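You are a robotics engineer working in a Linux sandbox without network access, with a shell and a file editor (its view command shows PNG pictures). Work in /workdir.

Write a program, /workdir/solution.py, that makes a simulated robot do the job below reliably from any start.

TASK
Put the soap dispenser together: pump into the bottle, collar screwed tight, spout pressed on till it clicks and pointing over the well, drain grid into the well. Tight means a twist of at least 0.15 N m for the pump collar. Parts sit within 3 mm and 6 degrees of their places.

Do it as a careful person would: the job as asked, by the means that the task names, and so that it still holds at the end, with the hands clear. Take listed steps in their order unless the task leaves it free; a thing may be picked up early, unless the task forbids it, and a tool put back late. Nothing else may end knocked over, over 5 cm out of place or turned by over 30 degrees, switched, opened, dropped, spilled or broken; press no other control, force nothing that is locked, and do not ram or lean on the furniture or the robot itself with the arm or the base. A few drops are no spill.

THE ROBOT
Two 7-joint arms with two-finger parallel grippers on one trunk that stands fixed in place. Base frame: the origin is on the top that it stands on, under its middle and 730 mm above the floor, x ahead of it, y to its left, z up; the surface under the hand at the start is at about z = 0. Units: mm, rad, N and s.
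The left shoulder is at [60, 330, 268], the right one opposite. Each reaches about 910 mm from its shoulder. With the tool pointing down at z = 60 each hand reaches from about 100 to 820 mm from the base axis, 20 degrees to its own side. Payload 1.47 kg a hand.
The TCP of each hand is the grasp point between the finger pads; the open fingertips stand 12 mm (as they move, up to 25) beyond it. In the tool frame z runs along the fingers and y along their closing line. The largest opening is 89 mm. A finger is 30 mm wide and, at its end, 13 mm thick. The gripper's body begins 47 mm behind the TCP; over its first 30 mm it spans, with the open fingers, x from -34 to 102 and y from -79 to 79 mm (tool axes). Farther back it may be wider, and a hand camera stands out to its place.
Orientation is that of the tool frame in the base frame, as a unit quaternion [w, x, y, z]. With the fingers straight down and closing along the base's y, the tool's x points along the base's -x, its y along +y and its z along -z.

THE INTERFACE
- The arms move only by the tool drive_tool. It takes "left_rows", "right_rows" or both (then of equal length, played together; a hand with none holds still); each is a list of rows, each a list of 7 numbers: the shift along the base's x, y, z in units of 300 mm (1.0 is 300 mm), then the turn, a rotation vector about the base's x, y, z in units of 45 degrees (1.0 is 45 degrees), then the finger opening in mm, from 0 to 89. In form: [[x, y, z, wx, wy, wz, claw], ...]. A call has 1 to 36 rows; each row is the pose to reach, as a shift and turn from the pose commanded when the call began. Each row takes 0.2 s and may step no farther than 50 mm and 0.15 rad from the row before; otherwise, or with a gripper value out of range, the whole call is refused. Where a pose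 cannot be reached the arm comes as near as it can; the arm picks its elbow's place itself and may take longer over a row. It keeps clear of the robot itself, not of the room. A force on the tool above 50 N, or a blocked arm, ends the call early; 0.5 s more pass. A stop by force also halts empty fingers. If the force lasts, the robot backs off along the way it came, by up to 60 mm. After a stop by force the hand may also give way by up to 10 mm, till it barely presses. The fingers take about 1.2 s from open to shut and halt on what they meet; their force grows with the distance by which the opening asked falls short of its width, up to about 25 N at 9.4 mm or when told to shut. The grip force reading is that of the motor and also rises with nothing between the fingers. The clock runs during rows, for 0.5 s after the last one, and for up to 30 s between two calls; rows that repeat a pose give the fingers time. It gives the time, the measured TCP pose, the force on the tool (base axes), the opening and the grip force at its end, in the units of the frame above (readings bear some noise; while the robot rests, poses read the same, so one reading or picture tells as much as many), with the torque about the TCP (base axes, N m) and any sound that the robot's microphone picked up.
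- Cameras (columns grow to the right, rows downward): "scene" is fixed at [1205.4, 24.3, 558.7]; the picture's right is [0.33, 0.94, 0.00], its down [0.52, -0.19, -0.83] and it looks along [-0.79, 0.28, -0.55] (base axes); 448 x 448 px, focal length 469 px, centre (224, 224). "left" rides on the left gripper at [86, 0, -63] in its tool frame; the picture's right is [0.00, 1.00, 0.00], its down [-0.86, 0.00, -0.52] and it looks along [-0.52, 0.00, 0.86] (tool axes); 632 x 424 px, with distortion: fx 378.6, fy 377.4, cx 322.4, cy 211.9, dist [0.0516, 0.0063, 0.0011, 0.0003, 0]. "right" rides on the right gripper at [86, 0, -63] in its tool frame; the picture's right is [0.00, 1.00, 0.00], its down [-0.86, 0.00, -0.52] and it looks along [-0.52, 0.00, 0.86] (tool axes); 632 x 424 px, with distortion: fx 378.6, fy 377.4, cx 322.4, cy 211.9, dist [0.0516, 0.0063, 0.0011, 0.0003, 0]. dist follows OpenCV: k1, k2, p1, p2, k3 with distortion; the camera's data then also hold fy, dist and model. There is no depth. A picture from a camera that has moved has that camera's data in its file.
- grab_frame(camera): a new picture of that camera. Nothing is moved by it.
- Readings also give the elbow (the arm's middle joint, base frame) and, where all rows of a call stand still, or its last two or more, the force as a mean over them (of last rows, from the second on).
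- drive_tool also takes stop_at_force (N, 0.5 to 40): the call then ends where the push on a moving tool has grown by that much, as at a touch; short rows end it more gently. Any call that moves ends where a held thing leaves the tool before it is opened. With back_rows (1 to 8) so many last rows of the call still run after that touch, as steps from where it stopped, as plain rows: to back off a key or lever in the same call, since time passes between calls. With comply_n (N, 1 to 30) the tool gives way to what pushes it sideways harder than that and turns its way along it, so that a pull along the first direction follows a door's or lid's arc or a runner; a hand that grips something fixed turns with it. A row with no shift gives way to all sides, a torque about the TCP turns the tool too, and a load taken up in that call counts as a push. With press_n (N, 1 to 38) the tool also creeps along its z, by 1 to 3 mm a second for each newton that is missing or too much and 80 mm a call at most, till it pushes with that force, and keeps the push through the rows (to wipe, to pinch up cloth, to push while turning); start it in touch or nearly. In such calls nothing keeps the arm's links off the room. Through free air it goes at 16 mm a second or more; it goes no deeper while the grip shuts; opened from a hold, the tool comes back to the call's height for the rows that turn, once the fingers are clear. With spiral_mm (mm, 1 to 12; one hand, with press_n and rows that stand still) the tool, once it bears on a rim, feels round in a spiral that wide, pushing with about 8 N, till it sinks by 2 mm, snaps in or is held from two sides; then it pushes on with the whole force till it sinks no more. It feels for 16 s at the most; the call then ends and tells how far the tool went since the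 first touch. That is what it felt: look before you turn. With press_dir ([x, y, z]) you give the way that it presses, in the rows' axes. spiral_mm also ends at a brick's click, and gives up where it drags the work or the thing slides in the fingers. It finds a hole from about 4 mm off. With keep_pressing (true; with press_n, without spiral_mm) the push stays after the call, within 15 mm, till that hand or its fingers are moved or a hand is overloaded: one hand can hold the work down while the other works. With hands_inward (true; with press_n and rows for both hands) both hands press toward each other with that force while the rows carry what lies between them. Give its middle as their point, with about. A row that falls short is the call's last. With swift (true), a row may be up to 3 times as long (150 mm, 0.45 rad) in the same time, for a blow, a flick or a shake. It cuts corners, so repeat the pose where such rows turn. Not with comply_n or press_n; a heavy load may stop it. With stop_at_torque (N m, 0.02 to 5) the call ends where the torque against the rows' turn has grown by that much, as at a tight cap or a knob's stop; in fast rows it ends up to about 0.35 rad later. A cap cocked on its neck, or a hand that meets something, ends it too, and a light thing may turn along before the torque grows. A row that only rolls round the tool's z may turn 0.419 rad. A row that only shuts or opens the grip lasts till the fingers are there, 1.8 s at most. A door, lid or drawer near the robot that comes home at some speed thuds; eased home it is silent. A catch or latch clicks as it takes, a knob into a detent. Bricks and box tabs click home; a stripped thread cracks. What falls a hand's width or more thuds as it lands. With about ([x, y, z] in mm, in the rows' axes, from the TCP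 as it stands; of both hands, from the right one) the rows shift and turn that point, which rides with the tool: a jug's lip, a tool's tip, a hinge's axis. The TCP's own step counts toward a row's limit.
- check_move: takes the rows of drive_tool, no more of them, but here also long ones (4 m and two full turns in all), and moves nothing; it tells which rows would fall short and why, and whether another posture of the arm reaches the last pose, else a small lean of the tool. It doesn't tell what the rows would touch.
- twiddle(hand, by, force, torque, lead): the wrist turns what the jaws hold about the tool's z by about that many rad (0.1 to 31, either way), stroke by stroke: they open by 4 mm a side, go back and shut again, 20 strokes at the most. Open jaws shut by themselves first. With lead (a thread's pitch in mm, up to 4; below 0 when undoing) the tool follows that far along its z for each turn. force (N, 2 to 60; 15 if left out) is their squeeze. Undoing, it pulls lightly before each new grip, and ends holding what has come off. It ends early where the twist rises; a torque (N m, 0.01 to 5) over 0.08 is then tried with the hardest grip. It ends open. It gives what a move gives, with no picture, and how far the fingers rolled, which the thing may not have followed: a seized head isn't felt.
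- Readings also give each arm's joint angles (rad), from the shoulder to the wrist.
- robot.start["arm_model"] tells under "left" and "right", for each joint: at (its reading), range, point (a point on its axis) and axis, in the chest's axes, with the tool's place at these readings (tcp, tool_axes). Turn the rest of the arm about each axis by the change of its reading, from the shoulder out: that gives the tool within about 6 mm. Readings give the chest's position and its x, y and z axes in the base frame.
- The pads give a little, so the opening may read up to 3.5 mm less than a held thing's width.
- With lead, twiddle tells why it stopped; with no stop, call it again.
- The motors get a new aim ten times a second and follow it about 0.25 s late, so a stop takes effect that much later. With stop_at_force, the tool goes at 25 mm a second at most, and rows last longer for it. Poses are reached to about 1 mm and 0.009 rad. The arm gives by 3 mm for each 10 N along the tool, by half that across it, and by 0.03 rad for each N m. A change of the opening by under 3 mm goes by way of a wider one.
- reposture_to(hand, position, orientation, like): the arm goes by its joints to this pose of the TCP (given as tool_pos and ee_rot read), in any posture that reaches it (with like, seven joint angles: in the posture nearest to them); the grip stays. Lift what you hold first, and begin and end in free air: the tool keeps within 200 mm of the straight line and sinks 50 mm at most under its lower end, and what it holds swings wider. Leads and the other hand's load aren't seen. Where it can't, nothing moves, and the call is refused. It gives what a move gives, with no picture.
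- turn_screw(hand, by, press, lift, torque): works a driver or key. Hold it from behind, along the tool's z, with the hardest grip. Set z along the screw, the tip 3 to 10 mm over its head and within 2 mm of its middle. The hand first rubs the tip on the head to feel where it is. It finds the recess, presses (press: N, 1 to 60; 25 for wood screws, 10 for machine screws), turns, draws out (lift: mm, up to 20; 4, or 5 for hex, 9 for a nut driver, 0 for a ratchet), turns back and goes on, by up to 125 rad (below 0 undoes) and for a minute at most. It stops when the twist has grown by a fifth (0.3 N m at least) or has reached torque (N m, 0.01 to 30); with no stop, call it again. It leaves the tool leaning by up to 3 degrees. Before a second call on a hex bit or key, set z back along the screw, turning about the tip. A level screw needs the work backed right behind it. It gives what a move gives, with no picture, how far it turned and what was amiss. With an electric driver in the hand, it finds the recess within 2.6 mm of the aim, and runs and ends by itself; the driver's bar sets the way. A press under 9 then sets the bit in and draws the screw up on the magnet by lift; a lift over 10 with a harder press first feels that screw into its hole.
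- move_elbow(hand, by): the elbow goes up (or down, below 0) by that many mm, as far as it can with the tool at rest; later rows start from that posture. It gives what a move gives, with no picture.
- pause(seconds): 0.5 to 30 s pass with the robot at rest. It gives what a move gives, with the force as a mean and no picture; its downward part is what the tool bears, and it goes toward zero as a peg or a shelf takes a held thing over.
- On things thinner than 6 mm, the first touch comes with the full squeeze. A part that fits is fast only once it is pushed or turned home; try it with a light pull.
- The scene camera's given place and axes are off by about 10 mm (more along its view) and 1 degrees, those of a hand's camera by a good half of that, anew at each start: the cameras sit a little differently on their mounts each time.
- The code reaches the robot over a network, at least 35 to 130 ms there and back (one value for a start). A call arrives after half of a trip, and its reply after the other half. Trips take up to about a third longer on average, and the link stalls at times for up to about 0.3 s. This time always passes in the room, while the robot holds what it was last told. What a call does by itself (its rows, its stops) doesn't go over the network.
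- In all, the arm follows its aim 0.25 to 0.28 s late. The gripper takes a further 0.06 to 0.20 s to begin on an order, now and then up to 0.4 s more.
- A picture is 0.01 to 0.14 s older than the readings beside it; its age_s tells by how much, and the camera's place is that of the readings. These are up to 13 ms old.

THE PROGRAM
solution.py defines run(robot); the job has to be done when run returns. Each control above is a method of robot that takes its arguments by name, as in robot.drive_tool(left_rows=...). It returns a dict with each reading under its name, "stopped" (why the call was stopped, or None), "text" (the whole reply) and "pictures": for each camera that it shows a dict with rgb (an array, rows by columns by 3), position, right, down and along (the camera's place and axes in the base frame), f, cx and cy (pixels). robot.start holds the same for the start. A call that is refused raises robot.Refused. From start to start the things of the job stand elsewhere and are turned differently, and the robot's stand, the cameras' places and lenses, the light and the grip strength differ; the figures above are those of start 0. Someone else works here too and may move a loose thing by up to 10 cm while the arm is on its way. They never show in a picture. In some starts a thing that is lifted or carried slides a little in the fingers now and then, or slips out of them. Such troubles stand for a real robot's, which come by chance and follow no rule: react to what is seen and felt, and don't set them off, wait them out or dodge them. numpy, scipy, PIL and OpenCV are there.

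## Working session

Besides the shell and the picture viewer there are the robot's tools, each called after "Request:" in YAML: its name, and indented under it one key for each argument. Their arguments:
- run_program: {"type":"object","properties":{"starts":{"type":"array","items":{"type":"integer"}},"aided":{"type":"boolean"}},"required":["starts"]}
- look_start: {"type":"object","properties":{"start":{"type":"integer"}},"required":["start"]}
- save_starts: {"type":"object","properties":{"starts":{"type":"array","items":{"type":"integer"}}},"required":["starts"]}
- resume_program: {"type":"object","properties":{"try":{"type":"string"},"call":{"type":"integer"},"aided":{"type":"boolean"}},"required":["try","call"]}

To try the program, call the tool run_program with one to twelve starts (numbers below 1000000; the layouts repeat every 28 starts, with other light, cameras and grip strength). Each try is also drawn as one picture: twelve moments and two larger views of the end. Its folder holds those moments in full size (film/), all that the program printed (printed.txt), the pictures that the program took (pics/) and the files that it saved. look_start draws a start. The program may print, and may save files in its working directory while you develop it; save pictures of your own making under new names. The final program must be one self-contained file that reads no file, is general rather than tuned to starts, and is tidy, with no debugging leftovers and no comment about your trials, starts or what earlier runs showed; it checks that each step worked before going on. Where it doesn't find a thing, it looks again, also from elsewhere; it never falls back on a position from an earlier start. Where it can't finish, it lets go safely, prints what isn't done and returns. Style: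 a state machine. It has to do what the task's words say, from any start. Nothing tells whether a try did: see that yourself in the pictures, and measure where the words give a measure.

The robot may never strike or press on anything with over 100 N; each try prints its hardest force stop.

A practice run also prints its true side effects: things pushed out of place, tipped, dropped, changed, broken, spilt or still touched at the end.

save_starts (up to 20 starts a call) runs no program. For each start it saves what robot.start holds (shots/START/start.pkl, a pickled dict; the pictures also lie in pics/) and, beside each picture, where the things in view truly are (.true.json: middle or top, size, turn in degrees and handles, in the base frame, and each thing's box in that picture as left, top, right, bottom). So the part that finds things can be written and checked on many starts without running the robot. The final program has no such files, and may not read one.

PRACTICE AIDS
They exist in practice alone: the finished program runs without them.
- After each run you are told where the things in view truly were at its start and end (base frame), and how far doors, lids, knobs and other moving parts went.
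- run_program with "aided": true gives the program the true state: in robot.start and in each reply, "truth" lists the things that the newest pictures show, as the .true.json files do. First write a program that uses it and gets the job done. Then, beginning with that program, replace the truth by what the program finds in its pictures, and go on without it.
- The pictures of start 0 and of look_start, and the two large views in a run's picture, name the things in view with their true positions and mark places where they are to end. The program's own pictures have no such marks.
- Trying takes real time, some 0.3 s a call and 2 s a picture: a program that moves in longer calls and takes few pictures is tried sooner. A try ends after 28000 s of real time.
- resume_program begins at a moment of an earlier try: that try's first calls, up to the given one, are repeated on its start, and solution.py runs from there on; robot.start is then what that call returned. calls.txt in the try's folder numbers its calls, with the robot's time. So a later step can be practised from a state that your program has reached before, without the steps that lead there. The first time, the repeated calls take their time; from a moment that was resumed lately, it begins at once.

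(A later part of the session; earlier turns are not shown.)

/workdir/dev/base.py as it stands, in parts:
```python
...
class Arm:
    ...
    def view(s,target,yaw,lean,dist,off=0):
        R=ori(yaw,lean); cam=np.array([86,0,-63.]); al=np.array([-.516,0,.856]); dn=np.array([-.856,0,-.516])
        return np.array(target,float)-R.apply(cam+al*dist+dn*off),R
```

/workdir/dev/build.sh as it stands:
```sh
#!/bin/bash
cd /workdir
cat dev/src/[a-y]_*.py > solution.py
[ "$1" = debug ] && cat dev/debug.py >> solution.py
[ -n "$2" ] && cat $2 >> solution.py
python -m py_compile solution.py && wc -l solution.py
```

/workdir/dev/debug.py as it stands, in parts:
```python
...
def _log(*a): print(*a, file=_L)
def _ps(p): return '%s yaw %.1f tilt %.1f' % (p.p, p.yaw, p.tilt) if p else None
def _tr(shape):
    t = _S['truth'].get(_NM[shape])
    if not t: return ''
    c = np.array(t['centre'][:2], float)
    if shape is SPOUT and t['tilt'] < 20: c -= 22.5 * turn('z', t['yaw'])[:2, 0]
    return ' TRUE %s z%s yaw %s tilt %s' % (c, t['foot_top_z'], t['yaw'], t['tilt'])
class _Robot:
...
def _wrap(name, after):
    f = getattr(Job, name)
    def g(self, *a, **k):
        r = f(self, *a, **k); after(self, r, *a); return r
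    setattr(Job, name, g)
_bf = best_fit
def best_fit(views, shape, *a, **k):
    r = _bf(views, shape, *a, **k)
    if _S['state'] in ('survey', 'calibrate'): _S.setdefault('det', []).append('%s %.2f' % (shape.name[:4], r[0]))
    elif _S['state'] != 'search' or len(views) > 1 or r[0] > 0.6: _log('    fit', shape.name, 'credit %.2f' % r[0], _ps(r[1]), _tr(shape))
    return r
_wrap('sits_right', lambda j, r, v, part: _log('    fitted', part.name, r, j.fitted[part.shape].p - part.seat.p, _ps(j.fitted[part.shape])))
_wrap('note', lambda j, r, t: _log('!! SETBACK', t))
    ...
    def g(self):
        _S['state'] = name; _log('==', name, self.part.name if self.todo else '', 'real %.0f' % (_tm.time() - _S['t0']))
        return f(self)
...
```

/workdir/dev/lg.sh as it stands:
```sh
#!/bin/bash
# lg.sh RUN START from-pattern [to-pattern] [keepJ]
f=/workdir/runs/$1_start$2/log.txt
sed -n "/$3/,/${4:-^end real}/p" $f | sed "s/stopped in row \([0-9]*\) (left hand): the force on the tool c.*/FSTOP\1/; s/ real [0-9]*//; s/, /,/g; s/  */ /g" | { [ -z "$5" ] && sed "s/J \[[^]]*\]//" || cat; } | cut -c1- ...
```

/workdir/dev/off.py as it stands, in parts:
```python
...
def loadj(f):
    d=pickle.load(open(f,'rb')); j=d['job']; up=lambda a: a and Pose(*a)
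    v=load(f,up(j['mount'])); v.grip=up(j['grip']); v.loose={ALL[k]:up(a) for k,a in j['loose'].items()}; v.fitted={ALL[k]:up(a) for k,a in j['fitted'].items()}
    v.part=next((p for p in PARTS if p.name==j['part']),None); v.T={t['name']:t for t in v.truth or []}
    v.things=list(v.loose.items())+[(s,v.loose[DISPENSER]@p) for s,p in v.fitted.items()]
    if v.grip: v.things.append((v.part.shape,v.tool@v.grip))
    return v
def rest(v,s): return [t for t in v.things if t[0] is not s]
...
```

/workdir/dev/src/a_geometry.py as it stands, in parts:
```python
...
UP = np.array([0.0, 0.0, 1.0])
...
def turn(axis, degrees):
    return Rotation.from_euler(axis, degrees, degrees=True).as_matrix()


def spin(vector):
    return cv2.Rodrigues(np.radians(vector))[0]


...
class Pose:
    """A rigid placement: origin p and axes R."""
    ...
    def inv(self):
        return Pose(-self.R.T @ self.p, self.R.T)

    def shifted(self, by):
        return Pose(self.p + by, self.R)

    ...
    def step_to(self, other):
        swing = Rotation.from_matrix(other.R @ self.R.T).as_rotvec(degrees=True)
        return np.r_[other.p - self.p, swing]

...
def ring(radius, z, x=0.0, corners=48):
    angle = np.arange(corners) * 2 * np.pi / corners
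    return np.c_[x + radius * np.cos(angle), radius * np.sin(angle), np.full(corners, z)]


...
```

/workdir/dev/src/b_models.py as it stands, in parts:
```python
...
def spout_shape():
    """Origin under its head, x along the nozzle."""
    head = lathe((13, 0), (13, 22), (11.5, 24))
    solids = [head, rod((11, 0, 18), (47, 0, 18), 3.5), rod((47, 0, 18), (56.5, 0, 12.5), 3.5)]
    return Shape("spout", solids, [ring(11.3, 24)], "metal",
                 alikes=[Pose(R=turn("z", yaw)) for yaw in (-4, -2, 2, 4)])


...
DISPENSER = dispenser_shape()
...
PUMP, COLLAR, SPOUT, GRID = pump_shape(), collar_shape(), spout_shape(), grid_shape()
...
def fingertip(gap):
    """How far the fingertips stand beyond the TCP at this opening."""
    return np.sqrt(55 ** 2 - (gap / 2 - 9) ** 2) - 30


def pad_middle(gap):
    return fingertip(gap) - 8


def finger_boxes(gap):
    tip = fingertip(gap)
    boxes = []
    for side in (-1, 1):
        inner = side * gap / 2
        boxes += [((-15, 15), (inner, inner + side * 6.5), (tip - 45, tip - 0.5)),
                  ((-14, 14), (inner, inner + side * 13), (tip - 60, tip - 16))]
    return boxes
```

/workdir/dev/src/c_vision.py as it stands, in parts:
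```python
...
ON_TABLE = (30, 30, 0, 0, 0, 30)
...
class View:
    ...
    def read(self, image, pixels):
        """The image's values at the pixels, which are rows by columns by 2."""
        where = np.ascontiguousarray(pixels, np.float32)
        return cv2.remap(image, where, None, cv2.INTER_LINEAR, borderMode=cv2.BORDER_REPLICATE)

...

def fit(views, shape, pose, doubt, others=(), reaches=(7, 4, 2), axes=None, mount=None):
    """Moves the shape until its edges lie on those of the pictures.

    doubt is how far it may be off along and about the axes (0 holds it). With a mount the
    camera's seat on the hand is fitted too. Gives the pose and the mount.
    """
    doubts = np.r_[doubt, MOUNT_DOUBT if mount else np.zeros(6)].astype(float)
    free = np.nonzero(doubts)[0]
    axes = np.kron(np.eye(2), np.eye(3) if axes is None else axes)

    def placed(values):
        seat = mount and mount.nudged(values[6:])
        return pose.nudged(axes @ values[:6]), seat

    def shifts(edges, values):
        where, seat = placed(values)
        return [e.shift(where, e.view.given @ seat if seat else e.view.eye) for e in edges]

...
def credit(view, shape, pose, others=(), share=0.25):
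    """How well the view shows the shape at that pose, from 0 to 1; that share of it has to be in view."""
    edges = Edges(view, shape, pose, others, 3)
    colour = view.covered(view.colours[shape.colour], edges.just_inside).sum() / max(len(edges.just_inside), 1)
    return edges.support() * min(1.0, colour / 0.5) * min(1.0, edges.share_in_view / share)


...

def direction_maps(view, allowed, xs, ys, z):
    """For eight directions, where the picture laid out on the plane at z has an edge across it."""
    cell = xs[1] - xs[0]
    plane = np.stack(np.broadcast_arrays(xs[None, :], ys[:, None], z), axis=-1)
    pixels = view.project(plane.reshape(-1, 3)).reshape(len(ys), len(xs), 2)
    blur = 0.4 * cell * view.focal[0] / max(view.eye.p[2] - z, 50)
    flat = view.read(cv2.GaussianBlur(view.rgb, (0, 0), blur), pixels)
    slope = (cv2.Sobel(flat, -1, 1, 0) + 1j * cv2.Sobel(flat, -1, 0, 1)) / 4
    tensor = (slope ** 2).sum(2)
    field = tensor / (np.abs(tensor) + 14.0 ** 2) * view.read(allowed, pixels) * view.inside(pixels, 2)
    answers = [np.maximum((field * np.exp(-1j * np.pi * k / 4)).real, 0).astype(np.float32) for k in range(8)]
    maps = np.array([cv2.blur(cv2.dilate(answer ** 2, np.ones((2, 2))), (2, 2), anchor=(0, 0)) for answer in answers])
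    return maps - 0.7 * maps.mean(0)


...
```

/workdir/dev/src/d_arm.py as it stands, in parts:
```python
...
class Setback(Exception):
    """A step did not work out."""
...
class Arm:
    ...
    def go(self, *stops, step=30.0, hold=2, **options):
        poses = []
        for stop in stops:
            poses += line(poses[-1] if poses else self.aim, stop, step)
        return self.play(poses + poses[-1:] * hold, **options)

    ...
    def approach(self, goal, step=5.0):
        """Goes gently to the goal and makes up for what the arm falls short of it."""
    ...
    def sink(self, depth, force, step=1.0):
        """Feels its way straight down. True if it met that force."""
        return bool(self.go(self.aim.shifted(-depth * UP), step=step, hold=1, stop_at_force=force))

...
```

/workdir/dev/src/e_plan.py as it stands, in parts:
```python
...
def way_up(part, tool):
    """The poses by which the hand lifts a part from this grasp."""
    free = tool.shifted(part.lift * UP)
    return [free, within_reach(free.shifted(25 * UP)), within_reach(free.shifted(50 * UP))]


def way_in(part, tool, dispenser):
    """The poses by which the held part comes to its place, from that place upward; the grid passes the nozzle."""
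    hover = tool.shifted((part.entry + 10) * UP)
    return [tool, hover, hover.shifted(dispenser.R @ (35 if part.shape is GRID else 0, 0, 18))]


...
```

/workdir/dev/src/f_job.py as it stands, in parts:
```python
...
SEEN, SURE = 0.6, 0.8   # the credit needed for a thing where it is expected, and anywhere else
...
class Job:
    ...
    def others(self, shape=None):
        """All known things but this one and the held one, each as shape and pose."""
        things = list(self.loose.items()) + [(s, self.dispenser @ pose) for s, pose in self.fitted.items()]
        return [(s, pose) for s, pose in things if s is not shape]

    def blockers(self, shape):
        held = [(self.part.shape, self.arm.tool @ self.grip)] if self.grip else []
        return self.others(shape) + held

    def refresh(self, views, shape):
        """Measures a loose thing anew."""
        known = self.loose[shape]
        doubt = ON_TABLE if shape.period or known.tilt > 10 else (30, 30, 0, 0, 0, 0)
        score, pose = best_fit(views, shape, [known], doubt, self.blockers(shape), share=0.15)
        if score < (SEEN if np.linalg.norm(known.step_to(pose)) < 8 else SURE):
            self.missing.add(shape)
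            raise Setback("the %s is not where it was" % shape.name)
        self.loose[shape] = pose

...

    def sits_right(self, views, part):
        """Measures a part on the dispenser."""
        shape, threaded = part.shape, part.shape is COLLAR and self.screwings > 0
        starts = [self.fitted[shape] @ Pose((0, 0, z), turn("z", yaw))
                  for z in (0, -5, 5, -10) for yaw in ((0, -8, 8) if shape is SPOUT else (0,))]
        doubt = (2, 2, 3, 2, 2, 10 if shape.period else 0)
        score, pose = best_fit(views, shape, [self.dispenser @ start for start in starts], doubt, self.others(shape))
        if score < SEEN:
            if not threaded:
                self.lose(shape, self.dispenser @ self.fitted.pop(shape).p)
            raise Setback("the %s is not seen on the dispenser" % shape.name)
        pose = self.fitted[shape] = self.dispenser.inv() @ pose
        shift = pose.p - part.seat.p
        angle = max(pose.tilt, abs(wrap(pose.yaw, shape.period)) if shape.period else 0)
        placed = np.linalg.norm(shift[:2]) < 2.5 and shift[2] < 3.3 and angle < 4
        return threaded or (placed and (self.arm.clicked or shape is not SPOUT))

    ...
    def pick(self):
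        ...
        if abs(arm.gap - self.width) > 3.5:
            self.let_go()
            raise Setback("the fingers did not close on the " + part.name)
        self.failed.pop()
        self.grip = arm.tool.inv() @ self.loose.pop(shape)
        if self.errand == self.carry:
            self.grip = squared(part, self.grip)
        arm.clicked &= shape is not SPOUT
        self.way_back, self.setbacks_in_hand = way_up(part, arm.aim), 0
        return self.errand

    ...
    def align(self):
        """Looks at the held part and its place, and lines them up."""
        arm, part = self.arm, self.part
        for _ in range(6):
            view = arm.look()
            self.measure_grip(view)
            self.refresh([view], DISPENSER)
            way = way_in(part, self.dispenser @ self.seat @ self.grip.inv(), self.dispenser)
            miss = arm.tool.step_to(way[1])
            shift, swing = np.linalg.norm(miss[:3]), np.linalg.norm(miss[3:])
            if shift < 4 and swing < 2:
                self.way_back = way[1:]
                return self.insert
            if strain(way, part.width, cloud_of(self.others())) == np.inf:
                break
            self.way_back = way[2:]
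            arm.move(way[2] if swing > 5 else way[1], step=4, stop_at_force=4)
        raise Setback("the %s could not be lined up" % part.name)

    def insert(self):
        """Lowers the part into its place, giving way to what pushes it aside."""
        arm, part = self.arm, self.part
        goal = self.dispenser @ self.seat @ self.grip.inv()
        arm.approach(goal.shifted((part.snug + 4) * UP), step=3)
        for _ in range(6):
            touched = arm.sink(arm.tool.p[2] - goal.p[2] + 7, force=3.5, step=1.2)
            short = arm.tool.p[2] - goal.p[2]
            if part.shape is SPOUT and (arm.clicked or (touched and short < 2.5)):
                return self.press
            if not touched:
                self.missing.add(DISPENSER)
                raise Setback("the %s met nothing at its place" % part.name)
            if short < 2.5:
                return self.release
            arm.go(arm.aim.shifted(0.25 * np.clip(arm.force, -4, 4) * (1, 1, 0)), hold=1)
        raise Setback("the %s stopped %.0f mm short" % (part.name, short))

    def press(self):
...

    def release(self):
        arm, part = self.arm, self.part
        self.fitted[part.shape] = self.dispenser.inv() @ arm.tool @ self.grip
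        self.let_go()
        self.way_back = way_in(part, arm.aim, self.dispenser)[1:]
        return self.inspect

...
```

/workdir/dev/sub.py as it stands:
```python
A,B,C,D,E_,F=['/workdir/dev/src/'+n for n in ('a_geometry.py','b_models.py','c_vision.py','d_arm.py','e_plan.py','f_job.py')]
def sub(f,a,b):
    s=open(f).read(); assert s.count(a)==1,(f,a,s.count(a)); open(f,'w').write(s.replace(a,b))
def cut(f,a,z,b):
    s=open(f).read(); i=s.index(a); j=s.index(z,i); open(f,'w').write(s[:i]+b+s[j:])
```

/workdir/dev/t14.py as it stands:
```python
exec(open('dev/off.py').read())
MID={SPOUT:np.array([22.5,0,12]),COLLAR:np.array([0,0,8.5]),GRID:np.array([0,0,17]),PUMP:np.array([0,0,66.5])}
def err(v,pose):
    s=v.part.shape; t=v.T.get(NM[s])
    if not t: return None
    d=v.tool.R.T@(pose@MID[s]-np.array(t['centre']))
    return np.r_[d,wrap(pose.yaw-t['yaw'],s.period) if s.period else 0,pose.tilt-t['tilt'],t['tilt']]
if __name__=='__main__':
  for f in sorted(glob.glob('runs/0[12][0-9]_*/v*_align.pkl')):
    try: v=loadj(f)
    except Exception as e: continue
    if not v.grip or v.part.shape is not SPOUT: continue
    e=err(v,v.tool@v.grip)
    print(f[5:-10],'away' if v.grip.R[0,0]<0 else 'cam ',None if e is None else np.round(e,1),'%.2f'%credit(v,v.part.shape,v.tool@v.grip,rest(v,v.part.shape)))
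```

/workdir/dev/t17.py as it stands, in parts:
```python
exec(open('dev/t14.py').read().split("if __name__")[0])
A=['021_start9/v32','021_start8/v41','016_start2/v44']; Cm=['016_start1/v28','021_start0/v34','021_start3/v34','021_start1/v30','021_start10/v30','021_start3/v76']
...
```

```bash
cd /workdir; W=170 dev/lg.sh 021 11 "== pick spout" "== survey grid" | grep -vE "fit spout credit 0\.[0-7]|look v|drive|found|scores" | head -120
```

```text
== pick spout
 fit spout credit 0.86 [723.28 291.63 0. ] yaw 128.0 tilt 0.0 TRUE [723.85 291.27] z[0.0,24.0] yaw 128.0 tilt 0
!! SETBACK the spout is not where it was
== recover spout
== survey spout
== pick spout
 fit spout credit 0.85 [715.4 241.12 0. ] yaw 129.5 tilt 0.0 TRUE [715.16 240.51] z[0.0,24.0] yaw 129.0 tilt 0
 fit spout credit 0.80 [715.31 241.21 0. ] yaw 129.5 tilt 0.0 TRUE [715.16 240.51] z[0.0,24.0] yaw 129.0 tilt 0
 approach miss [ 0.21 -0.29 0.35 0.26 0.01 0.07]
== carry spout
!! SETBACK the arm was stopped: the held thing left the tool
== recover spout
== survey spout
== search spout
 fit spout credit 0.90 [710.15 134.38 24. ] yaw 141.8 tilt 180.0 TRUE [692. 147.] z[0.0,24.0] yaw 142.0 tilt 180
 fit spout credit 0.84 [710.06 133.56 24.94] yaw 142.5 tilt 179.3 TRUE [692. 147.] z[0.0,24.0] yaw 142.0 tilt 180
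== pick spout
!! SETBACK there is no room to take the spout
== recover spout
== survey spout
== search spout
 fit spout credit 0.87 [710.29 134.44 24. ] yaw 142.0 tilt 180.0 TRUE [692. 147.] z[0.0,24.0] yaw 142.0 tilt 180
 fit spout credit 0.82 [709.93 133.58 24. ] yaw 141.9 tilt 180.0 TRUE [692. 147.] z[0.0,24.0] yaw 142.0 tilt 180
 fit spout credit 0.80 [709.76 133.42 24.8 ] yaw 142.2 tilt 178.0 TRUE [692. 147.] z[0.0,24.0] yaw 142.0 tilt 180
== pick spout
!! SETBACK there is no room to take the spout
== recover spout
== survey spout
== search spout
 fit spout credit 0.80 [565.3 141.85 0. ] yaw -86.1 tilt 0.0 TRUE [692. 147.] z[0.0,24.0] yaw 142.0 tilt 180
 fit spout credit 0.87 [710.37 134.23 24. ] yaw 138.3 tilt 180.0 TRUE [692. 147.] z[0.0,24.0] yaw 142.0 tilt 180
 fit spout credit 0.81 [710.3 133.53 25.24] yaw 142.3 tilt 179.1 TRUE [692. 147.] z[0.0,24.0] yaw 142.0 tilt 180
== pick spout
 fit spout credit 0.85 [709.88 133.43 25.24] yaw 143.2 tilt 179.1 TRUE [692. 147.] z[0.0,24.0] yaw 142.0 tilt 180
 fit spout credit 0.89 [710.38 133.8 25.24] yaw 143.5 tilt 179.1 TRUE [692. 147.] z[0.0,24.0] yaw 142.0 tilt 180
 approach miss [ 0.23 -0.3 0.15 -0.1 -0.33 -0.22]
== lay_down spout
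!! SETBACK the spout was laid down to be taken anew
== recover spout
== survey spout
== search spout
 fit spout credit 0.84 [714.55 219.46 24. ] yaw 5.3 tilt 180.0 TRUE [736. 224.] z[0.0,24.0] yaw 11.0 tilt 180
 fit spout credit 0.84 [714.56 219.49 24. ] yaw 5.4 tilt 180.0 TRUE [736. 224.] z[0.0,24.0] yaw 11.0 tilt 180
 fit spout credit 0.88 [713.67 219.84 24. ] yaw 11.2 tilt 180.0 TRUE [736. 224.] z[0.0,24.0] yaw 11.0 tilt 180
== pick spout
 approach miss [ 0.15 -0.8 -0.09 0.13 -0.06 -0.11]
== lay_down spout
!! SETBACK the spout was laid down to be taken anew
== recover spout
== survey spout
== search spout
== pick spout
 fit spout credit 0.90 [750.62 328.05 12.99] yaw -157.6 tilt 90.0 TRUE [735. 308.] z[-10.0,28.0] yaw -158.0 tilt 90
 fit spout credit 0.86 [750.35 328. 12.99] yaw -157.3 tilt 90.0 TRUE [735. 308.] z[-10.0,28.0] yaw -158.0 tilt 90
!! SETBACK the arm was stopped: the force on the tool changed by as much as was asked
== recover spout
== survey spout
== search spout
 fit spout credit 0.81 [708.64 435.33 12.99] yaw 66.1 tilt 90.0 TRUE [735. 308.] z[-10.0,28.0] yaw -158.0 tilt 90
 fit spout credit 0.83 [750.39 328.12 12.99] yaw -157.3 tilt 90.0 TRUE [735. 308.] z[-10.0,28.0] yaw -158.0 tilt 90
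 fit spout credit 0.86 [750.58 328.07 14.01] yaw -157.5 tilt 90.2 TRUE [735. 308.] z[-10.0,28.0] yaw -158.0 tilt 90
== pick spout
 fit spout credit 0.88 [750.27 327.86 12.99] yaw -157.5 tilt 90.0 TRUE [735. 308.] z[-10.0,28.0] yaw -158.0 tilt 90
 fit spout credit 0.95 [750.32 327.97 12.99] yaw -157.4 tilt 90.0 TRUE [735. 308.] z[-10.0,28.0] yaw -158.0 tilt 90
 approach miss [ 0.55 -0.13 -0.34 0.29 0.13 0.09]
== lay_down spout
!! SETBACK the spout was laid down to be taken anew
== recover spout
== survey spout
== search spout
 fit spout credit 0.90 [544.64 137.37 12.99] yaw -84.4 tilt 90.0 TRUE [691. 213.] z[-10.0,28.0] yaw 170.0 tilt 90
 fit spout credit 0.81 [714.8 222.02 12.99] yaw 169.3 tilt 90.0 TRUE [691. 213.] z[-10.0,28.0] yaw 170.0 tilt 90
== pick spout
 fit spout credit 0.81 [714.76 222.56 12.99] yaw 169.7 tilt 90.0 TRUE [691. 213.] z[-10.0,28.0] yaw 170.0 tilt 90
 approach miss [ 0.34 0.8 -1.88 0.33 0.06 0.24]
== lay_down spout
!! SETBACK the spout was laid down to be taken anew
== recover spout
== survey spout
== search spout
 fit spout credit 0.92 [756.56 316.06 0. ] yaw -145.4 tilt 0.0 TRUE [756.65 314.58] z[0.0,24.0] yaw -146.0 tilt 0
 fit spout credit 0.81 [549. 138.84 12.99] yaw -90.8 tilt 90.0 TRUE [756.65 314.58] z[0.0,24.0] yaw -146.0 tilt 0
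 fit spout credit 0.91 [759.33 312.47 24. ] yaw -149.2 tilt 180.0 TRUE [756.65 314.58] z[0.0,24.0] yaw -146.0 tilt 0
 fit spout credit 0.80 [563.87 143.09 24. ] yaw -87.0 tilt 180.0 TRUE [756.65 314.58] z[0.0,24.0] yaw -146.0 tilt 0
 fit spout credit 0.89 [755.89 315.38 0. ] yaw -145.8 tilt 0.0 TRUE [756.65 314.58] z[0.0,24.0] yaw -146.0 tilt 0
== pick spout
 fit spout credit 0.92 [755.68 315.2 0. ] yaw -145.8 tilt 0.0 TRUE [756.65 314.58] z[0.0,24.0] yaw -146.0 tilt 0
 fit spout credit 0.89 [755.6 314.95 0. ] yaw -145.9 tilt 0.0 TRUE [756.65 314.58] z[0.0,24.0] yaw -146.0 tilt 0
 approach miss [ 0.2 -0.05 -0.35 0. 0. 0.15]
== carry spout
== align spout
 grip [-1.9 -0.04 28.15] axis [ 2.64 0.37 -57.24]
 fit dispenser credit 0.98 [587.13 345.05 0. ] yaw 87.5 tilt 0.0 TRUE [587. 344.] z[0.0,105.0] yaw 87.0 tilt 0
 fit spout credit 0.89 [584.21 287.05 157.66] yaw 92.6 tilt 0.6 TRUE [584.18 285.53] z[154.0,184.0] yaw 93.0 tilt 5
 grip [-1.53 0.39 28.3 ] axis [ 2.34 0.77 -57.25]
 fit dispenser credit 0.99 [587.03 344.81 0. ] yaw 87.4 tilt 0.0 TRUE [587. 344.] z[0.0,105.0] yaw 87.0 tilt 0
 fit spout credit 0.92 [585.17 286.91 174.67] yaw 88.0 tilt 0.9 TRUE [585.21 285.51] z[171.0,201.0] yaw 88.0 tilt 5
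 grip [-1.47 0.29 28.5 ] axis [ 1.75 0.79 -57.27]
 fit dispenser credit 0.91 [586.76 344.82 0. ] yaw 87.6 tilt 0.0 TRUE [587. 344.] z[0.0,105.0] yaw 87.0 tilt 0
 fit spout credit 0.91 [584.9 286.4 157.52] yaw 87.4 tilt 0.2 TRUE [584.82 284.53] z[155.0,184.0] yaw 87.0 tilt 4
 grip [-1.6 0.38 28.36] axis [ 1.52 0.79 -57.27]
 fit dispenser credit 0.96 [586.96 345. 0. ] yaw 87.7 tilt 0.0 TRUE [587. 344.] z[0.0,105.0] yaw 87.0 tilt 0
== insert spout
 approach miss [-0.43 0.26 0.28 0.19 -0.05 0.25]
== press spout
== release spout
== inspect spout
 fit dispenser credit 0.95 [586.85 344.37 0. ] yaw 87.4 tilt 0.0 TRUE [587. 344.] z[0.0,105.0] yaw 87.0 tilt 0
 fit spout credit 0.94 [583.93 286.55 138.63] yaw 87.2 tilt 0.8 TRUE [583.82 285.53] z[138.0,162.0] yaw 87.0 tilt 0
 fitted spout True [0.1 0.34 0.63] [-57.9 0.34 138.63] yaw -0.2 tilt 0.8
== survey grid
```

```bash
cd /workdir; for s in 0 1 3 8 9 10 11; do echo "-- $s"; W=150 dev/lg.sh 021 $s "== release spout" | grep -E "^==.*(align|insp|survey)|dispenser (cre|\[)|fitted grid" | grep -B1 -E "dispenser|fitted" | grep -v "^--" | sed 's/ tilt [0-9.]*//g; s/z\[.*\]//' | head -16; done
```

```text
-- 0
== inspect spout
 fit dispenser credit 0.94 [608.6 323.31 0. ] yaw 78.4 TRUE [609. 323.]  yaw 78.0
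== survey grid
 found dispenser [608.87 323.13 0. ] yaw 78.5 TRUE [609. 323.]  yaw 78.0
== align grid
 fit dispenser credit 0.92 [608.81 323.37 0. ] yaw 78.5 TRUE [609. 323.]  yaw 78.0
 fit dispenser credit 0.82 [608.99 322.92 0. ] yaw 78.5 TRUE [609. 323.]  yaw 78.0
== inspect grid
 fit dispenser credit 0.90 [608.57 323.28 0. ] yaw 78.5 TRUE [609. 323.]  yaw 78.0
 fitted grid True [ 0.09 -0.31 -0.38] [38.29 -0.31 7.62] yaw 180.0
-- 1
== inspect spout
 fit dispenser credit 0.97 [612.64 335.45 0. ] yaw 97.2 TRUE [613. 335.]  yaw 97.0
== survey grid
 found dispenser [612.68 335.87 0. ] yaw 97.3 TRUE [613. 335.]  yaw 97.0
== align grid
 fit dispenser credit 0.86 [611.97 335.66 0. ] yaw 96.7 TRUE [613. 335.]  yaw 97.0
 fit dispenser credit 0.80 [611.89 334.85 0. ] yaw 96.6 TRUE [613. 335.]  yaw 97.0
== inspect grid
 fit dispenser credit 0.99 [612.59 335.78 0. ] yaw 97.2 TRUE [613. 335.]  yaw 97.0
 fitted grid True [-0.4 -0.18 -0.46] [37.8 -0.18 7.54] yaw -0.7
-- 3
== inspect spout
 fit dispenser credit 0.92 [625.66 348.76 0. ] yaw 83.2 TRUE [626. 349.]  yaw 83.0
== survey grid
 found dispenser [625.43 348.49 0. ] yaw 83.1 TRUE [626. 349.]  yaw 83.0
== align grid
 fit dispenser credit 0.91 [625.31 347.48 0. ] yaw 83.0 TRUE [626. 349.]  yaw 83.0
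 fit dispenser credit 0.70 [626.57 348.09 0. ] yaw 83.9 TRUE [626. 349.]  yaw 83.0
== inspect grid
 fit dispenser credit 0.83 [625.78 348.52 0. ] yaw 83.2 TRUE [626. 349.]  yaw 83.0
 fitted grid False [-1.58 -2.09 -0.49] [36.62 -2.09 7.51] yaw 0.2
== align grid
 fit dispenser credit 0.68 [623.46 348.56 0. ] yaw 81.3 TRUE [626. 349.]  yaw 83.0
 fit dispenser credit 0.75 [625.07 348.68 0. ] yaw 82.9 TRUE [626. 349.]  yaw 83.0
== inspect grid
 fit dispenser credit 0.90 [625.7 348.62 0. ] yaw 83.1 TRUE [626. 349.]  yaw 83.0
== survey spout
-- 8
== inspect spout
 fit dispenser credit 0.89 [578.39 277.97 0. ] yaw 88.4 TRUE [579. 278.]  yaw 88.0
== survey grid
 found dispenser [578.54 277.98 0. ] yaw 88.5 TRUE [579. 278.]  yaw 88.0
== align grid
 fit dispenser credit 0.98 [578.42 276.34 0. ] yaw 88.4 TRUE [579. 278.]  yaw 88.0
 fit dispenser credit 0.91 [579.04 276.69 0. ] yaw 88.7 TRUE [579. 278.]  yaw 88.0
== inspect grid
 fit dispenser credit 0.80 [578.34 277.81 0. ] yaw 88.4 TRUE [579. 278.]  yaw 88.0
 fitted grid True [-1.23 -0.48 -1.29] [36.97 -0.48 6.71] yaw 0.5
-- 9
== inspect spout
 fit dispenser credit 0.87 [608.65 315.16 0. ] yaw 86.0 TRUE [609. 315.]  yaw 86.0
== align spout
 fit dispenser credit 0.90 [608.04 314.62 0. ] yaw 86.1 TRUE [609. 314.]  yaw 86.0
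 fit dispenser credit 0.91 [607.99 314.34 0. ] yaw 85.9 TRUE [609. 314.]  yaw 86.0
== inspect spout
 fit dispenser credit 0.82 [608.3 314.85 0. ] yaw 85.8 TRUE [609. 314.]  yaw 85.0
== survey grid
 found dispenser [608.16 314.57 0. ] yaw 85.7 TRUE [609. 314.]  yaw 85.0
== align grid
 fit dispenser credit 0.86 [608.41 314.91 0. ] yaw 86.0 TRUE [609. 314.]  yaw 85.0
 fit dispenser credit 0.73 [608.47 314.35 0. ] yaw 86.0 TRUE [609. 314.]  yaw 85.0
== inspect grid
 fit dispenser credit 0.92 [608.22 315. 0. ] yaw 85.8 TRUE [609. 314.]  yaw 85.0
 fitted grid True [-0.01 -0.82 -0.49] [38.19 -0.82 7.51] yaw 0.0
-- 10
== inspect spout
 fit dispenser credit 0.91 [590.08 335.03 0. ] yaw 89.7 TRUE [591. 335.]  yaw 89.0
== survey grid
 found dispenser [590.12 334.8 0. ] yaw 89.5 TRUE [591. 335.]  yaw 89.0
== align grid
 fit dispenser credit 0.79 [590.11 335.25 0. ] yaw 89.5 TRUE [591. 335.]  yaw 89.0
 fit dispenser credit 0.97 [590.71 334.48 0. ] yaw 89.9 TRUE [591. 335.]  yaw 89.0
== inspect grid
 fit dispenser credit 0.87 [590.03 335.3 0. ] yaw 89.8 TRUE [591. 335.]  yaw 89.0
 fitted grid True [-0.8 -0.15 0.02] [37.4 -0.15 8.02] yaw 0.1
-- 11
== inspect spout
 fit dispenser credit 0.95 [586.85 344.37 0. ] yaw 87.4 TRUE [587. 344.]  yaw 87.0
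== survey grid
 found dispenser [586.87 344.11 0. ] yaw 87.3 TRUE [587. 344.]  yaw 87.0
== align grid
 fit dispenser credit 1.00 [586.99 342.83 0. ] yaw 87.3 TRUE [587. 344.]  yaw 87.0
 fit dispenser credit 0.98 [587.02 343.27 0. ] yaw 87.4 TRUE [587. 344.]  yaw 87.0
== align grid
 fit dispenser credit 1.00 [586.92 342.79 0. ] yaw 87.4 TRUE [587. 344.]  yaw 87.0
 fit dispenser credit 0.98 [587.26 343.36 0. ] yaw 87.5 TRUE [587. 344.]  yaw 87.0
== inspect grid
 fit dispenser credit 0.84 [586.97 344.17 0. ] yaw 87.4 TRUE [587. 344.]  yaw 87.0
 fitted grid True [-0.31 -1.39 0.12] [37.89 -1.39 8.12] yaw 0.2
```

```bash
cd /workdir; mkdir -p dev/old/src3; cp dev/src/*.py dev/old/src3/; cat > dev/e1.py <<'E'
exec(open('dev/sub.py').read())
sub(B,'[ring(11.3, 24)]','[ring(10.7, 24)]')
sub(B,'''def finger_boxes(gap):''','''def touches_pads(points, gap):
    """Whether any of the points, given in the tool's frame, lies against a finger."""
    x, y, z = points.T
    return ((np.abs(x) < 16) & (np.abs(y) > gap / 2 - 2) & (z < fingertip(gap))).any()


def finger_boxes(gap):''')
sub(C,'reaches=(7, 4, 2), axes=None, mount=None):','reaches=(7, 4, 2), closing=None, mount=None):')
sub(C,'''    doubt is how far it may be off along and about the axes (0 holds it). With a mount the
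    camera's seat on the hand is fitted too. Gives the pose and the mount.
''','''    doubt is how far it may be off along and about the axes (0 holds it): those of the base or,
    given the fingers' closing line, y along that and z along the shape's own. With a mount the
    camera's seat on the hand is fitted too. Gives the pose and the mount.
''')
sub(C,'''    axes = np.kron(np.eye(2), np.eye(3) if axes is None else axes)
''','''    axes = np.eye(3)
    if closing is not None:
        across = np.cross(closing, pose.R[:, 2])
        axes = np.c_[across, np.cross(pose.R[:, 2], across), pose.R[:, 2]]
    axes = np.kron(np.eye(2), axes)
''')
cut(C,'def best_fit(','def direction_maps','''def scored_fit(views, shape, start, doubt, others, share=0.25, reaches=(7, 4, 2), closing=None):
    """The credit and the pose of a fit from that start."""
    pose, _ = fit(views, shape, start, doubt, others, reaches, closing)
    return np.mean([credit(view, shape, pose, others, share) for view in views]), pose


def best_of(fits):
    return max(fits, key=lambda entry: entry[0], default=(0.0, None))


def best_fit(views, shape, starts, doubt, others, share=0.25):
    """The credit and the pose of the best of the fits from these starts."""
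    def tried(start, reaches=(7, 4, 2)):
        return scored_fit(views, shape, start, doubt, others, share, reaches)

    if not starts:
        return 0.0, None
    score, pose = best_of(map(tried, starts))
    if score < 0.9:
        score, pose = best_of([(score, pose), tried(starts[0], (2, 2, 2)), tried(starts[0], (14, 8, 4, 2))])
    return best_of([(score, pose)] + [tried(pose @ alike, (2, 1.5)) for alike in shape.alikes])


def fit_in_hand(view, shape, known, others):
    """The credit and the pose of a held part: the known pose, unless it has clearly slid, swung or rolled."""
    pads, closing = view.tool @ (0, 0, pad_middle(view.gap)), view.tool.R[:, 1]
    rolls = bool(shape.period)

    def held(pose):
        return touches_pads(view.tool.inv() @ pose @ shape.cloud, view.gap)

    def slid(start, reaches=(14, 7, 4, 2)):
        score, pose = scored_fit([view], shape, start, (4, 1, 4, 0.5, 8, 4 * rolls), others, 0.25, reaches, closing)
        return held(pose) * score - 0.002 * np.linalg.norm(known.step_to(pose)), pose

    kept = scored_fit([view], shape, known, (0.2, 0.2, 0.2, 0.1, 0.2, 0.2 * rolls), others, closing=closing)
    if kept[0] > 0.88:
        return kept
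    starts = [Pose(pads + view.tool.R[:, 0] * aside, spin(swing * closing)) @ known.shifted(-pads - drop * UP)
              for aside in (0, -7, 7) for drop in (0, 6, 12, 18) for swing in (0, -12, 12, -25, 25, -40, 40, -55, 55)]
    starts += [known @ Pose(R=turn("z", yaw)) for yaw in (-12, -6, 6, 12) if shape is SPOUT]
    moved = best_of(slid(start) for start in starts if held(start))
    if moved[1]:
        moved = best_of([moved] + [slid(moved[1] @ alike, (2, 1.5)) for alike in shape.alikes])
    return moved if moved[0] > kept[0] + 0.12 else kept


''')
cut(F,'    def refresh(','    def sits_right','''    def refresh(self, views, shape, slack=0.0):
        """Measures a loose thing anew; a change below the slack is put down to the view."""
        known = self.loose[shape]
        doubt = ON_TABLE if shape.period or known.tilt > 10 else (30, 30, 0, 0, 0, 0)
        score, pose = best_fit(views, shape, [known], doubt, self.blockers(shape), share=0.15)
        change = np.linalg.norm(known.step_to(pose))
        if score < (SEEN if change < 8 else SURE):
            self.missing.add(shape)
            raise Setback("the %s is not where it was" % shape.name)
        if change > slack:
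            self.loose[shape] = pose

    def measure_grip(self, view):
        """Measures how the part lies in the fingers."""
        score, pose = fit_in_hand(view, self.part.shape, view.tool @ self.grip, self.others())
        if score < SEEN - 0.05:
            raise Setback("the %s is not seen in the fingers" % self.part.name)
        self.grip = view.tool.inv() @ pose

''')
sub(F,'''            self.refresh([view], DISPENSER)
            way =''','''            self.refresh([view], DISPENSER, slack=3.5 if part.shape is GRID else 0)
            way =''')
sub(F,'''        self.way_back, self.setbacks_in_hand = way_up(part, arm.aim), 0
''','''        at_its_place = np.linalg.norm((self.dispenser @ part.seat.p - pose.p)[:2]) < 30
        self.way_back = way_in(part, arm.aim, self.dispenser)[1:] if at_its_place else way_up(part, arm.aim)
        self.setbacks_in_hand = 0
''')
cut(F,'    def insert(self)','    def release(','''    def insert(self):
        """Lowers the part into its place, giving way to what pushes it aside; the spout is pressed till it clicks."""
        arm, part = self.arm, self.part
        goal = self.dispenser @ self.seat @ self.grip.inv()
        arm.approach(goal.shifted((part.snug + 4) * UP), step=3)
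        for attempt in range(6):
            force = 3.5 + (1.5 * attempt if part.shape is SPOUT else 0)
            touched = arm.sink(max(arm.tool.p[2] - goal.p[2], 0) + 7, force, step=1.2)
            short = arm.tool.p[2] - goal.p[2]
            if arm.clicked if part.shape is SPOUT else touched and short < 2.5:
                return self.release
            if not touched or short < -5:
                self.missing.add(DISPENSER)
                raise Setback("the %s went past its place" % part.name)
            arm.go(arm.aim.shifted(0.25 * np.clip(arm.force, -4, 4) * (1, 1, 0)), hold=1)
        raise Setback("the %s did not go home" % part.name)

''')
E
python dev/e1.py; cat > dev/t18.py <<'E'
exec(open('dev/t14.py').read().split("if __name__")[0])
prev=None; t0=time.time(); N=0
for f in sorted(glob.glob('runs/0[12][0-9]_*/v*_align.pkl'),key=lambda f:(f.split('/')[1],int(f.split('/v')[1].split('_')[0]))):
    try: v=loadj(f)
    except Exception as e: continue
    n=int(f.split('/v')[1].split('_')[0]); first=prev!=(f.split('/')[1],n-1); prev=(f.split('/')[1],n)
    if not v.grip: continue
    if first: g=v.grip
    s=v.part.shape; o=rest(v,s)
    if s is COLLAR: continue
    sc,p=fit_in_hand(v,s,v.tool@g,o); ch=np.linalg.norm((v.tool@g).step_to(p)); g=v.tool.inv()@p; N+=1
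    e=err(v,p)
    print('%-22s'%f[5:-10].replace('start',''),'*' if first else ' ','A' if s is SPOUT and g.R[0,0]<0 else ' ','%.2f ch %.1f [%s]'%(sc,ch,'' if e is None else ' '.join('%4.1f'%x for x in e[:5])), '<<<' if ch>1.5 else '')
print((time.time()-t0)/N)
E
timeout 570 python dev/t18.py | awk '{k=$1; sub(/.*_/,"",k); print k, $0}' | sort -s -k1,1 | cut -d' ' -f2-
```

```text
6.403772667834633
016_1/v35_grid         *   0.84 ch 0.7 [-0.8 -0.5 -0.4  0.4  0.5] 
016_2/v51_grid         *   0.86 ch 0.6 [-0.9  0.1 -0.5 -0.3  0.4] 
016_2/v52_grid             0.87 ch 0.6 [-0.4 -0.7 -0.3 -0.3  0.5] 
016_5/v35_grid         *   0.86 ch 6.2 [-1.3  0.6  0.1 -0.4  0.3] <<<
016_5/v36_grid             0.87 ch 0.2 [-1.2 -0.0 -0.2 -0.4 -0.8] 
021_0/v42_grid         *   0.87 ch 0.7 [-0.0  0.0 -0.8  0.2  0.8] 
021_0/v43_grid             0.86 ch 0.2 [-0.1  0.2 -0.7  0.2  0.2] 
021_1/v38_grid         *   0.87 ch 0.8 [ 0.2  0.2 -0.8  0.2  0.3] 
021_1/v39_grid             0.86 ch 0.4 [-0.6  0.2 -0.8  0.6  0.2] 
021_10/v38_grid        *   0.86 ch 0.6 [ 0.0 -0.6  0.2  0.6  0.1] 
021_10/v39_grid            0.85 ch 0.3 [-0.3 -1.0 -0.1  0.5 -0.6] 
021_11/v131_grid       *   0.89 ch 0.8 [ 0.5 -0.0 -0.1  0.4  0.2] 
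021_11/v132_grid           0.88 ch 0.2 [ 0.6 -0.8  0.2  0.3  0.2] 
021_11/v133_grid           0.86 ch 6.6 [ 0.4 -0.2 -0.7  0.6  0.1] <<<
021_11/v134_grid           0.88 ch 0.3 [-0.5 -0.8 -0.3  0.5  0.1] 
021_3/v42_grid         *   0.82 ch 0.8 [-0.1 -0.8 -0.2  0.0  0.2] 
021_3/v43_grid             0.86 ch 0.6 [ 0.2 -0.5 -1.1 -0.4 -0.8] 
021_3/v48_grid         *   0.79 ch 0.7 [-2.0  0.2  0.5  0.2 -1.7] 
021_3/v49_grid             0.78 ch 0.3 [-2.1  0.8  1.3 -0.5 -0.2] 
021_8/v51_grid         *   0.81 ch 1.2 [ 0.3 -0.5 -0.2  0.5  0.1] 
021_8/v52_grid             0.84 ch 0.4 [ 0.4 -0.0 -0.4 -0.1  0.1] 
021_9/v46_grid         *   0.81 ch 1.0 [ 0.3 -0.7 -0.7  0.9  0.2] 
021_9/v47_grid             0.81 ch 0.3 [-0.1 -0.9 -1.1  0.9  0.2] 
016_0/v11_pump         *   0.75 ch 0.1 [-0.1 -0.6  0.3  0.0  0.1] 
016_0/v12_pump             0.74 ch 0.1 [-0.7 -0.3  0.2  0.0  0.2] 
016_1/v11_pump         *   0.81 ch 0.3 [-0.8 -0.2 -0.3  0.0  0.3] 
016_2/v11_pump         *   0.67 ch 0.1 [-0.3  0.3 -0.1  0.0  0.2] 
016_3/v11_pump         *   0.79 ch 0.3 [-0.4  0.2  0.3  0.0  0.1] 
016_5/v11_pump         *   0.88 ch 0.3 [ 0.0  0.5  0.2  0.0  0.3] 
016_6/v11_pump         *   0.83 ch 0.2 [-0.1  0.1  0.3  0.0  0.0] 
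021_0/v11_pump         *   0.85 ch 0.2 [-0.5 -0.0  0.2  0.0  0.3] 
021_0/v12_pump             0.83 ch 0.2 [ 0.5 -0.3  0.3  0.0  0.4] 
021_1/v11_pump         *   0.72 ch 0.2 [-1.4  0.2  0.2  0.0  0.2] 
021_1/v12_pump             0.75 ch 0.3 [-1.4  0.0 -0.5  0.0  0.2] 
021_10/v11_pump        *   0.82 ch 0.1 [-1.3 -0.3  0.4  0.0  0.1] 
021_10/v12_pump            0.81 ch 0.2 [-0.4  0.3 -0.4  0.0 -0.1] 
021_11/v11_pump        *   0.79 ch 0.3 [-0.9 -0.2  0.3  0.0  0.0] 
021_11/v12_pump            0.78 ch 0.1 [-0.2 -0.7 -0.6  0.0  0.3] 
021_3/v11_pump         *   0.72 ch 0.5 [-0.7  0.7 -0.4  0.0  0.2] 
021_3/v12_pump             0.71 ch 0.2 [-0.9  0.7  0.2  0.0 -0.2] 
021_6/v11_pump         *   0.84 ch 0.2 [-0.8  0.5 -0.3  0.0  0.4] 
021_6/v12_pump             0.80 ch 0.2 [-0.5  0.2 -0.1  0.0  0.2] 
021_8/v11_pump         *   0.77 ch 0.2 [-0.6  0.2 -0.1  0.0  0.2] 
021_8/v12_pump             0.76 ch 0.2 [-0.8  0.0 -0.6  0.0 -0.1] 
021_9/v12_pump         *   0.73 ch 0.5 [-1.1 -0.3 -0.1  0.0  0.1] 
021_9/v13_pump             0.77 ch 0.5 [-0.9 -0.1  0.4  0.0 -0.7] 
021_9/v14_pump             0.78 ch 0.2 [-0.5 -0.3 -0.8  0.0  0.2] 
016_1/v28_spout        *   0.92 ch 0.7 [-1.7 -0.5  0.0  0.2  0.2] 
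016_2/v44_spout        * A 0.83 ch 0.4 [-0.2 -0.8 -0.4 -2.3  0.1] 
016_3/v59_spout        *   0.93 ch 3.3 [-1.1 -0.4 -1.4 -0.0  0.1] <<<
016_5/v28_spout        *   0.88 ch 0.9 [-1.4  0.2  0.6 -0.7 -2.8] 
021_0/v34_spout        *   0.90 ch 0.6 [-1.1  0.2  0.1  0.1  0.3] 
021_0/v35_spout            0.92 ch 0.3 [-1.1 -0.2  0.4  0.3  0.4] 
021_1/v30_spout        *   0.91 ch 0.6 [-1.3 -0.0 -0.0  0.5  0.2] 
021_1/v31_spout            0.96 ch 0.3 [-1.4  0.1 -0.4  0.4 -0.1] 
021_10/v30_spout       *   0.92 ch 0.5 [-1.3 -0.6  0.5  0.3  0.2] 
021_10/v31_spout           0.91 ch 0.4 [-1.5 -0.9  0.7  0.0 -0.6] 
021_11/v121_spout      * A 0.93 ch 9.5 [-0.9  0.1  0.2 -0.1 -0.1] <<<
021_11/v122_spout        A 0.96 ch 0.5 [-1.2  0.1 -0.0 -0.1 -0.4] 
021_11/v123_spout        A 0.94 ch 0.1 [-1.0  0.3 -0.2 -0.2 -0.4] 
021_11/v124_spout        A 0.94 ch 0.2 [-1.3  0.4 -0.4  0.3 -0.3] 
021_3/v34_spout        *   0.93 ch 0.8 [-1.3  0.1 -0.6  0.3  0.2] 
021_3/v35_spout            0.95 ch 0.2 [-1.0  0.0 -0.6 -0.3 -0.5] 
021_3/v76_spout        *   0.91 ch 0.8 [-1.1 -0.3 -0.3 -0.2 -0.9] 
021_3/v77_spout            0.94 ch 0.4 [-1.5 -0.2 -0.2 -0.3 -0.8] 
021_6/v30_spout        *   0.89 ch 35.4 [-0.7  0.2 -0.2 -0.4  0.4] <<<
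021_6/v31_spout            0.97 ch 0.3 [ 0.0  0.6 -0.3 -0.4  0.4] 
021_6/v32_spout            0.97 ch 0.2 [-0.7  0.0 -0.1 -0.2  0.7] 
021_8/v41_spout        * A 0.95 ch 1.1 [-0.1  0.2 -0.0 -0.3 -0.5] 
021_8/v42_spout          A 0.95 ch 0.2 [-1.1  0.5 -0.5 -0.0  0.5] 
021_8/v43_spout          A 0.92 ch 0.2 [-1.4 -0.1  0.3 -0.3 -0.5] 
021_8/v44_spout          A 0.95 ch 0.3 [-1.0  0.1  0.1  0.1 -0.4] 
021_9/v32_spout        * A 0.98 ch 1.2 [-0.6 -0.9 -0.2 -0.8  0.2] 
021_9/v33_spout          A 0.99 ch 0.2 [-1.0 -0.3 -0.3 -0.9 -0.2] 
021_9/v38_spout        *   0.94 ch 0.5 [ 0.1 -0.6 -1.5  0.2 -1.9] 
021_9/v39_spout            0.90 ch 0.4 [-0.1 -0.7 -2.0  0.2 -0.3] 
```

```bash
cd /workdir; python - <<'E'
exec(open('dev/sub.py').read())
sub(C,'if kept[0] > 0.88:','if kept[0] > 0.78:')
E
cat > dev/t19.py <<'E'
exec(open('dev/t14.py').read().split("if __name__")[0])
rng=np.random.default_rng(int(sys.argv[1])); prev=None; t0=time.time()
for f in sorted(glob.glob('runs/021_*/v*_align.pkl'),key=lambda f:(f.split('/')[1],int(f.split('/v')[1].split('_')[0]))):
    v=loadj(f)
    n=int(f.split('/v')[1].split('_')[0]); first=prev!=(f.split('/')[1],n-1); prev=(f.split('/')[1],n)
    if not v.grip or not first or '6/v30' in f or '11/v121' in f: continue
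    s=v.part.shape; o=rest(v,s); true=v.tool@v.grip
    d,sw={PUMP:(12,8),COLLAR:(9,20),SPOUT:(14,35),GRID:(12,25)}[s]
    drop=rng.uniform(2,d); swing=rng.uniform(-sw,sw)*rng.integers(2); pads=v.tool@(0,0,pad_middle(v.gap)+4)
    known=(Pose(pads,spin(swing*v.tool.R[:,1]))@true.shifted(-pads)).shifted(drop*UP)
    sc,p=fit_in_hand(v,s,known,o); e=true.step_to(p); e=np.r_[v.tool.R.T@e[:3],v.tool.R.T@e[3:]]
    print('%-22s'%f[5:-10].replace('start',''),'drop %4.1f swing %5.1f -> %.2f'%(drop,swing,sc),np.round(e,1),'<<<' if np.abs(e).max()>2.5 else '',flush=True)
E
(timeout 570 python dev/t19.py 1 > dev/a.txt & timeout 570 python dev/t19.py 2 > dev/b.txt; wait); cat dev/a.txt dev/b.txt | awk '{k=$1; sub(/.*_/,"",k); print k, $0}' | sort -s -k1,1 | cut -d' ' -f2- | grep -E "<<<"; cat dev/a.txt dev/b.txt | wc -l
```

```text
021_0/v19_collar       drop  2.6 swing   4.0 -> 0.90 [ 1.6  0.  -1.7  0.   3.8  0. ] <<<
021_10/v38_grid        drop  3.6 swing   0.0 -> 0.69 [-1.8  0.9 -3.   0.2  0.9  0.4] <<<
021_9/v46_grid         drop  8.9 swing   0.0 -> 0.69 [ 5.2 -0.4 -1.5 -0.1 -0.5  0.1] <<<
021_10/v11_pump        drop  9.5 swing  -0.0 -> 0.83 [ 2.8  0.2  1.  -0.1  1.8 -0. ] <<<
021_3/v11_pump         drop  6.6 swing  -7.0 -> 0.74 [ 3.1  0.3 -2.4 -0.1  1.2 -0. ] <<<
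021_6/v11_pump         drop 10.0 swing  -0.0 -> 0.88 [ 2.5 -0.4  0.7  0.2  1.7  0. ] <<<
021_11/v11_pump        drop  4.0 swing   6.2 -> 0.80 [ 2.8 -0.2  1.5 -0.   2.  -0. ] <<<
021_3/v11_pump         drop 10.6 swing  -1.0 -> 0.81 [ 2.6  0.4 -6.1 -0.2 -1.  -0. ] <<<
021_9/v12_pump         drop  6.9 swing   0.0 -> 0.79 [ 2.8 -0.8 -0.6  0.   1.2  0. ] <<<
021_9/v32_spout        drop  8.9 swing   8.2 -> 0.98 [-1.2 -0.4 -0.6 -0.3  0.1 -3.7] <<<
64
```

```bash
cd /workdir; python - <<'E'
exec(open('dev/sub.py').read())
sub(C,'''    moved = best_of(slid(start) for start in starts if held(start))
''','''    moved = best_of([slid(start) for start in starts if held(start)]
                    + [slid(known.shifted(-drop * UP), (5, 3, 2)) for drop in range(0, 19, 2)])
''')
sub(C,'''    if moved[1]:
        moved = best_of([moved] + [slid(moved[1] @ alike, (2, 1.5)) for alike in shape.alikes])
''','''    moved = best_of([moved] + [slid(moved[1] @ alike, (2, 1.5)) for alike in shape.alikes])
''')
sub(F,'else touched and short < 2.5:','else touched and short < 0.28 * part.snug:')
s=open('dev/debug.py').read()
s=s.replace("elif _S['state'] != 'search' or len(views) > 1 or r[0] > 0.6:","elif _S['state'] != 'search' or len(views) > 1:")
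s=s.replace("_wrap('sits_right'","""_fh = fit_in_hand
def fit_in_hand(view, shape, known, others):
    r = _fh(view, shape, known, others); _log('    held', shape.name, 'credit %.2f change %.1f' % (r[0], np.linalg.norm(known.step_to(r[1]))), _ps(r[1]), _tr(shape)); return r
_wrap('sits_right'""")
open('dev/debug.py','w').write(s)
E
dev/build.sh debug; timeout 300 python dev/t19.py 1 | grep "<<<"
```

```text
1506 solution.py
021_0/v11_pump         drop  7.1 swing   0.0 -> 0.83 [ 2.1  0.2  2.5 -0.2  2.1 -0. ] <<<
021_10/v11_pump        drop  9.5 swing  -0.0 -> 0.83 [ 2.8  0.2  1.  -0.1  1.8 -0. ] <<<
021_3/v11_pump         drop  6.6 swing  -7.0 -> 0.74 [ 3.1  0.3 -2.4 -0.1  1.2 -0. ] <<<
021_6/v11_pump         drop 10.0 swing  -0.0 -> 0.88 [ 2.5 -0.4  0.7  0.2  1.7  0. ] <<<
```

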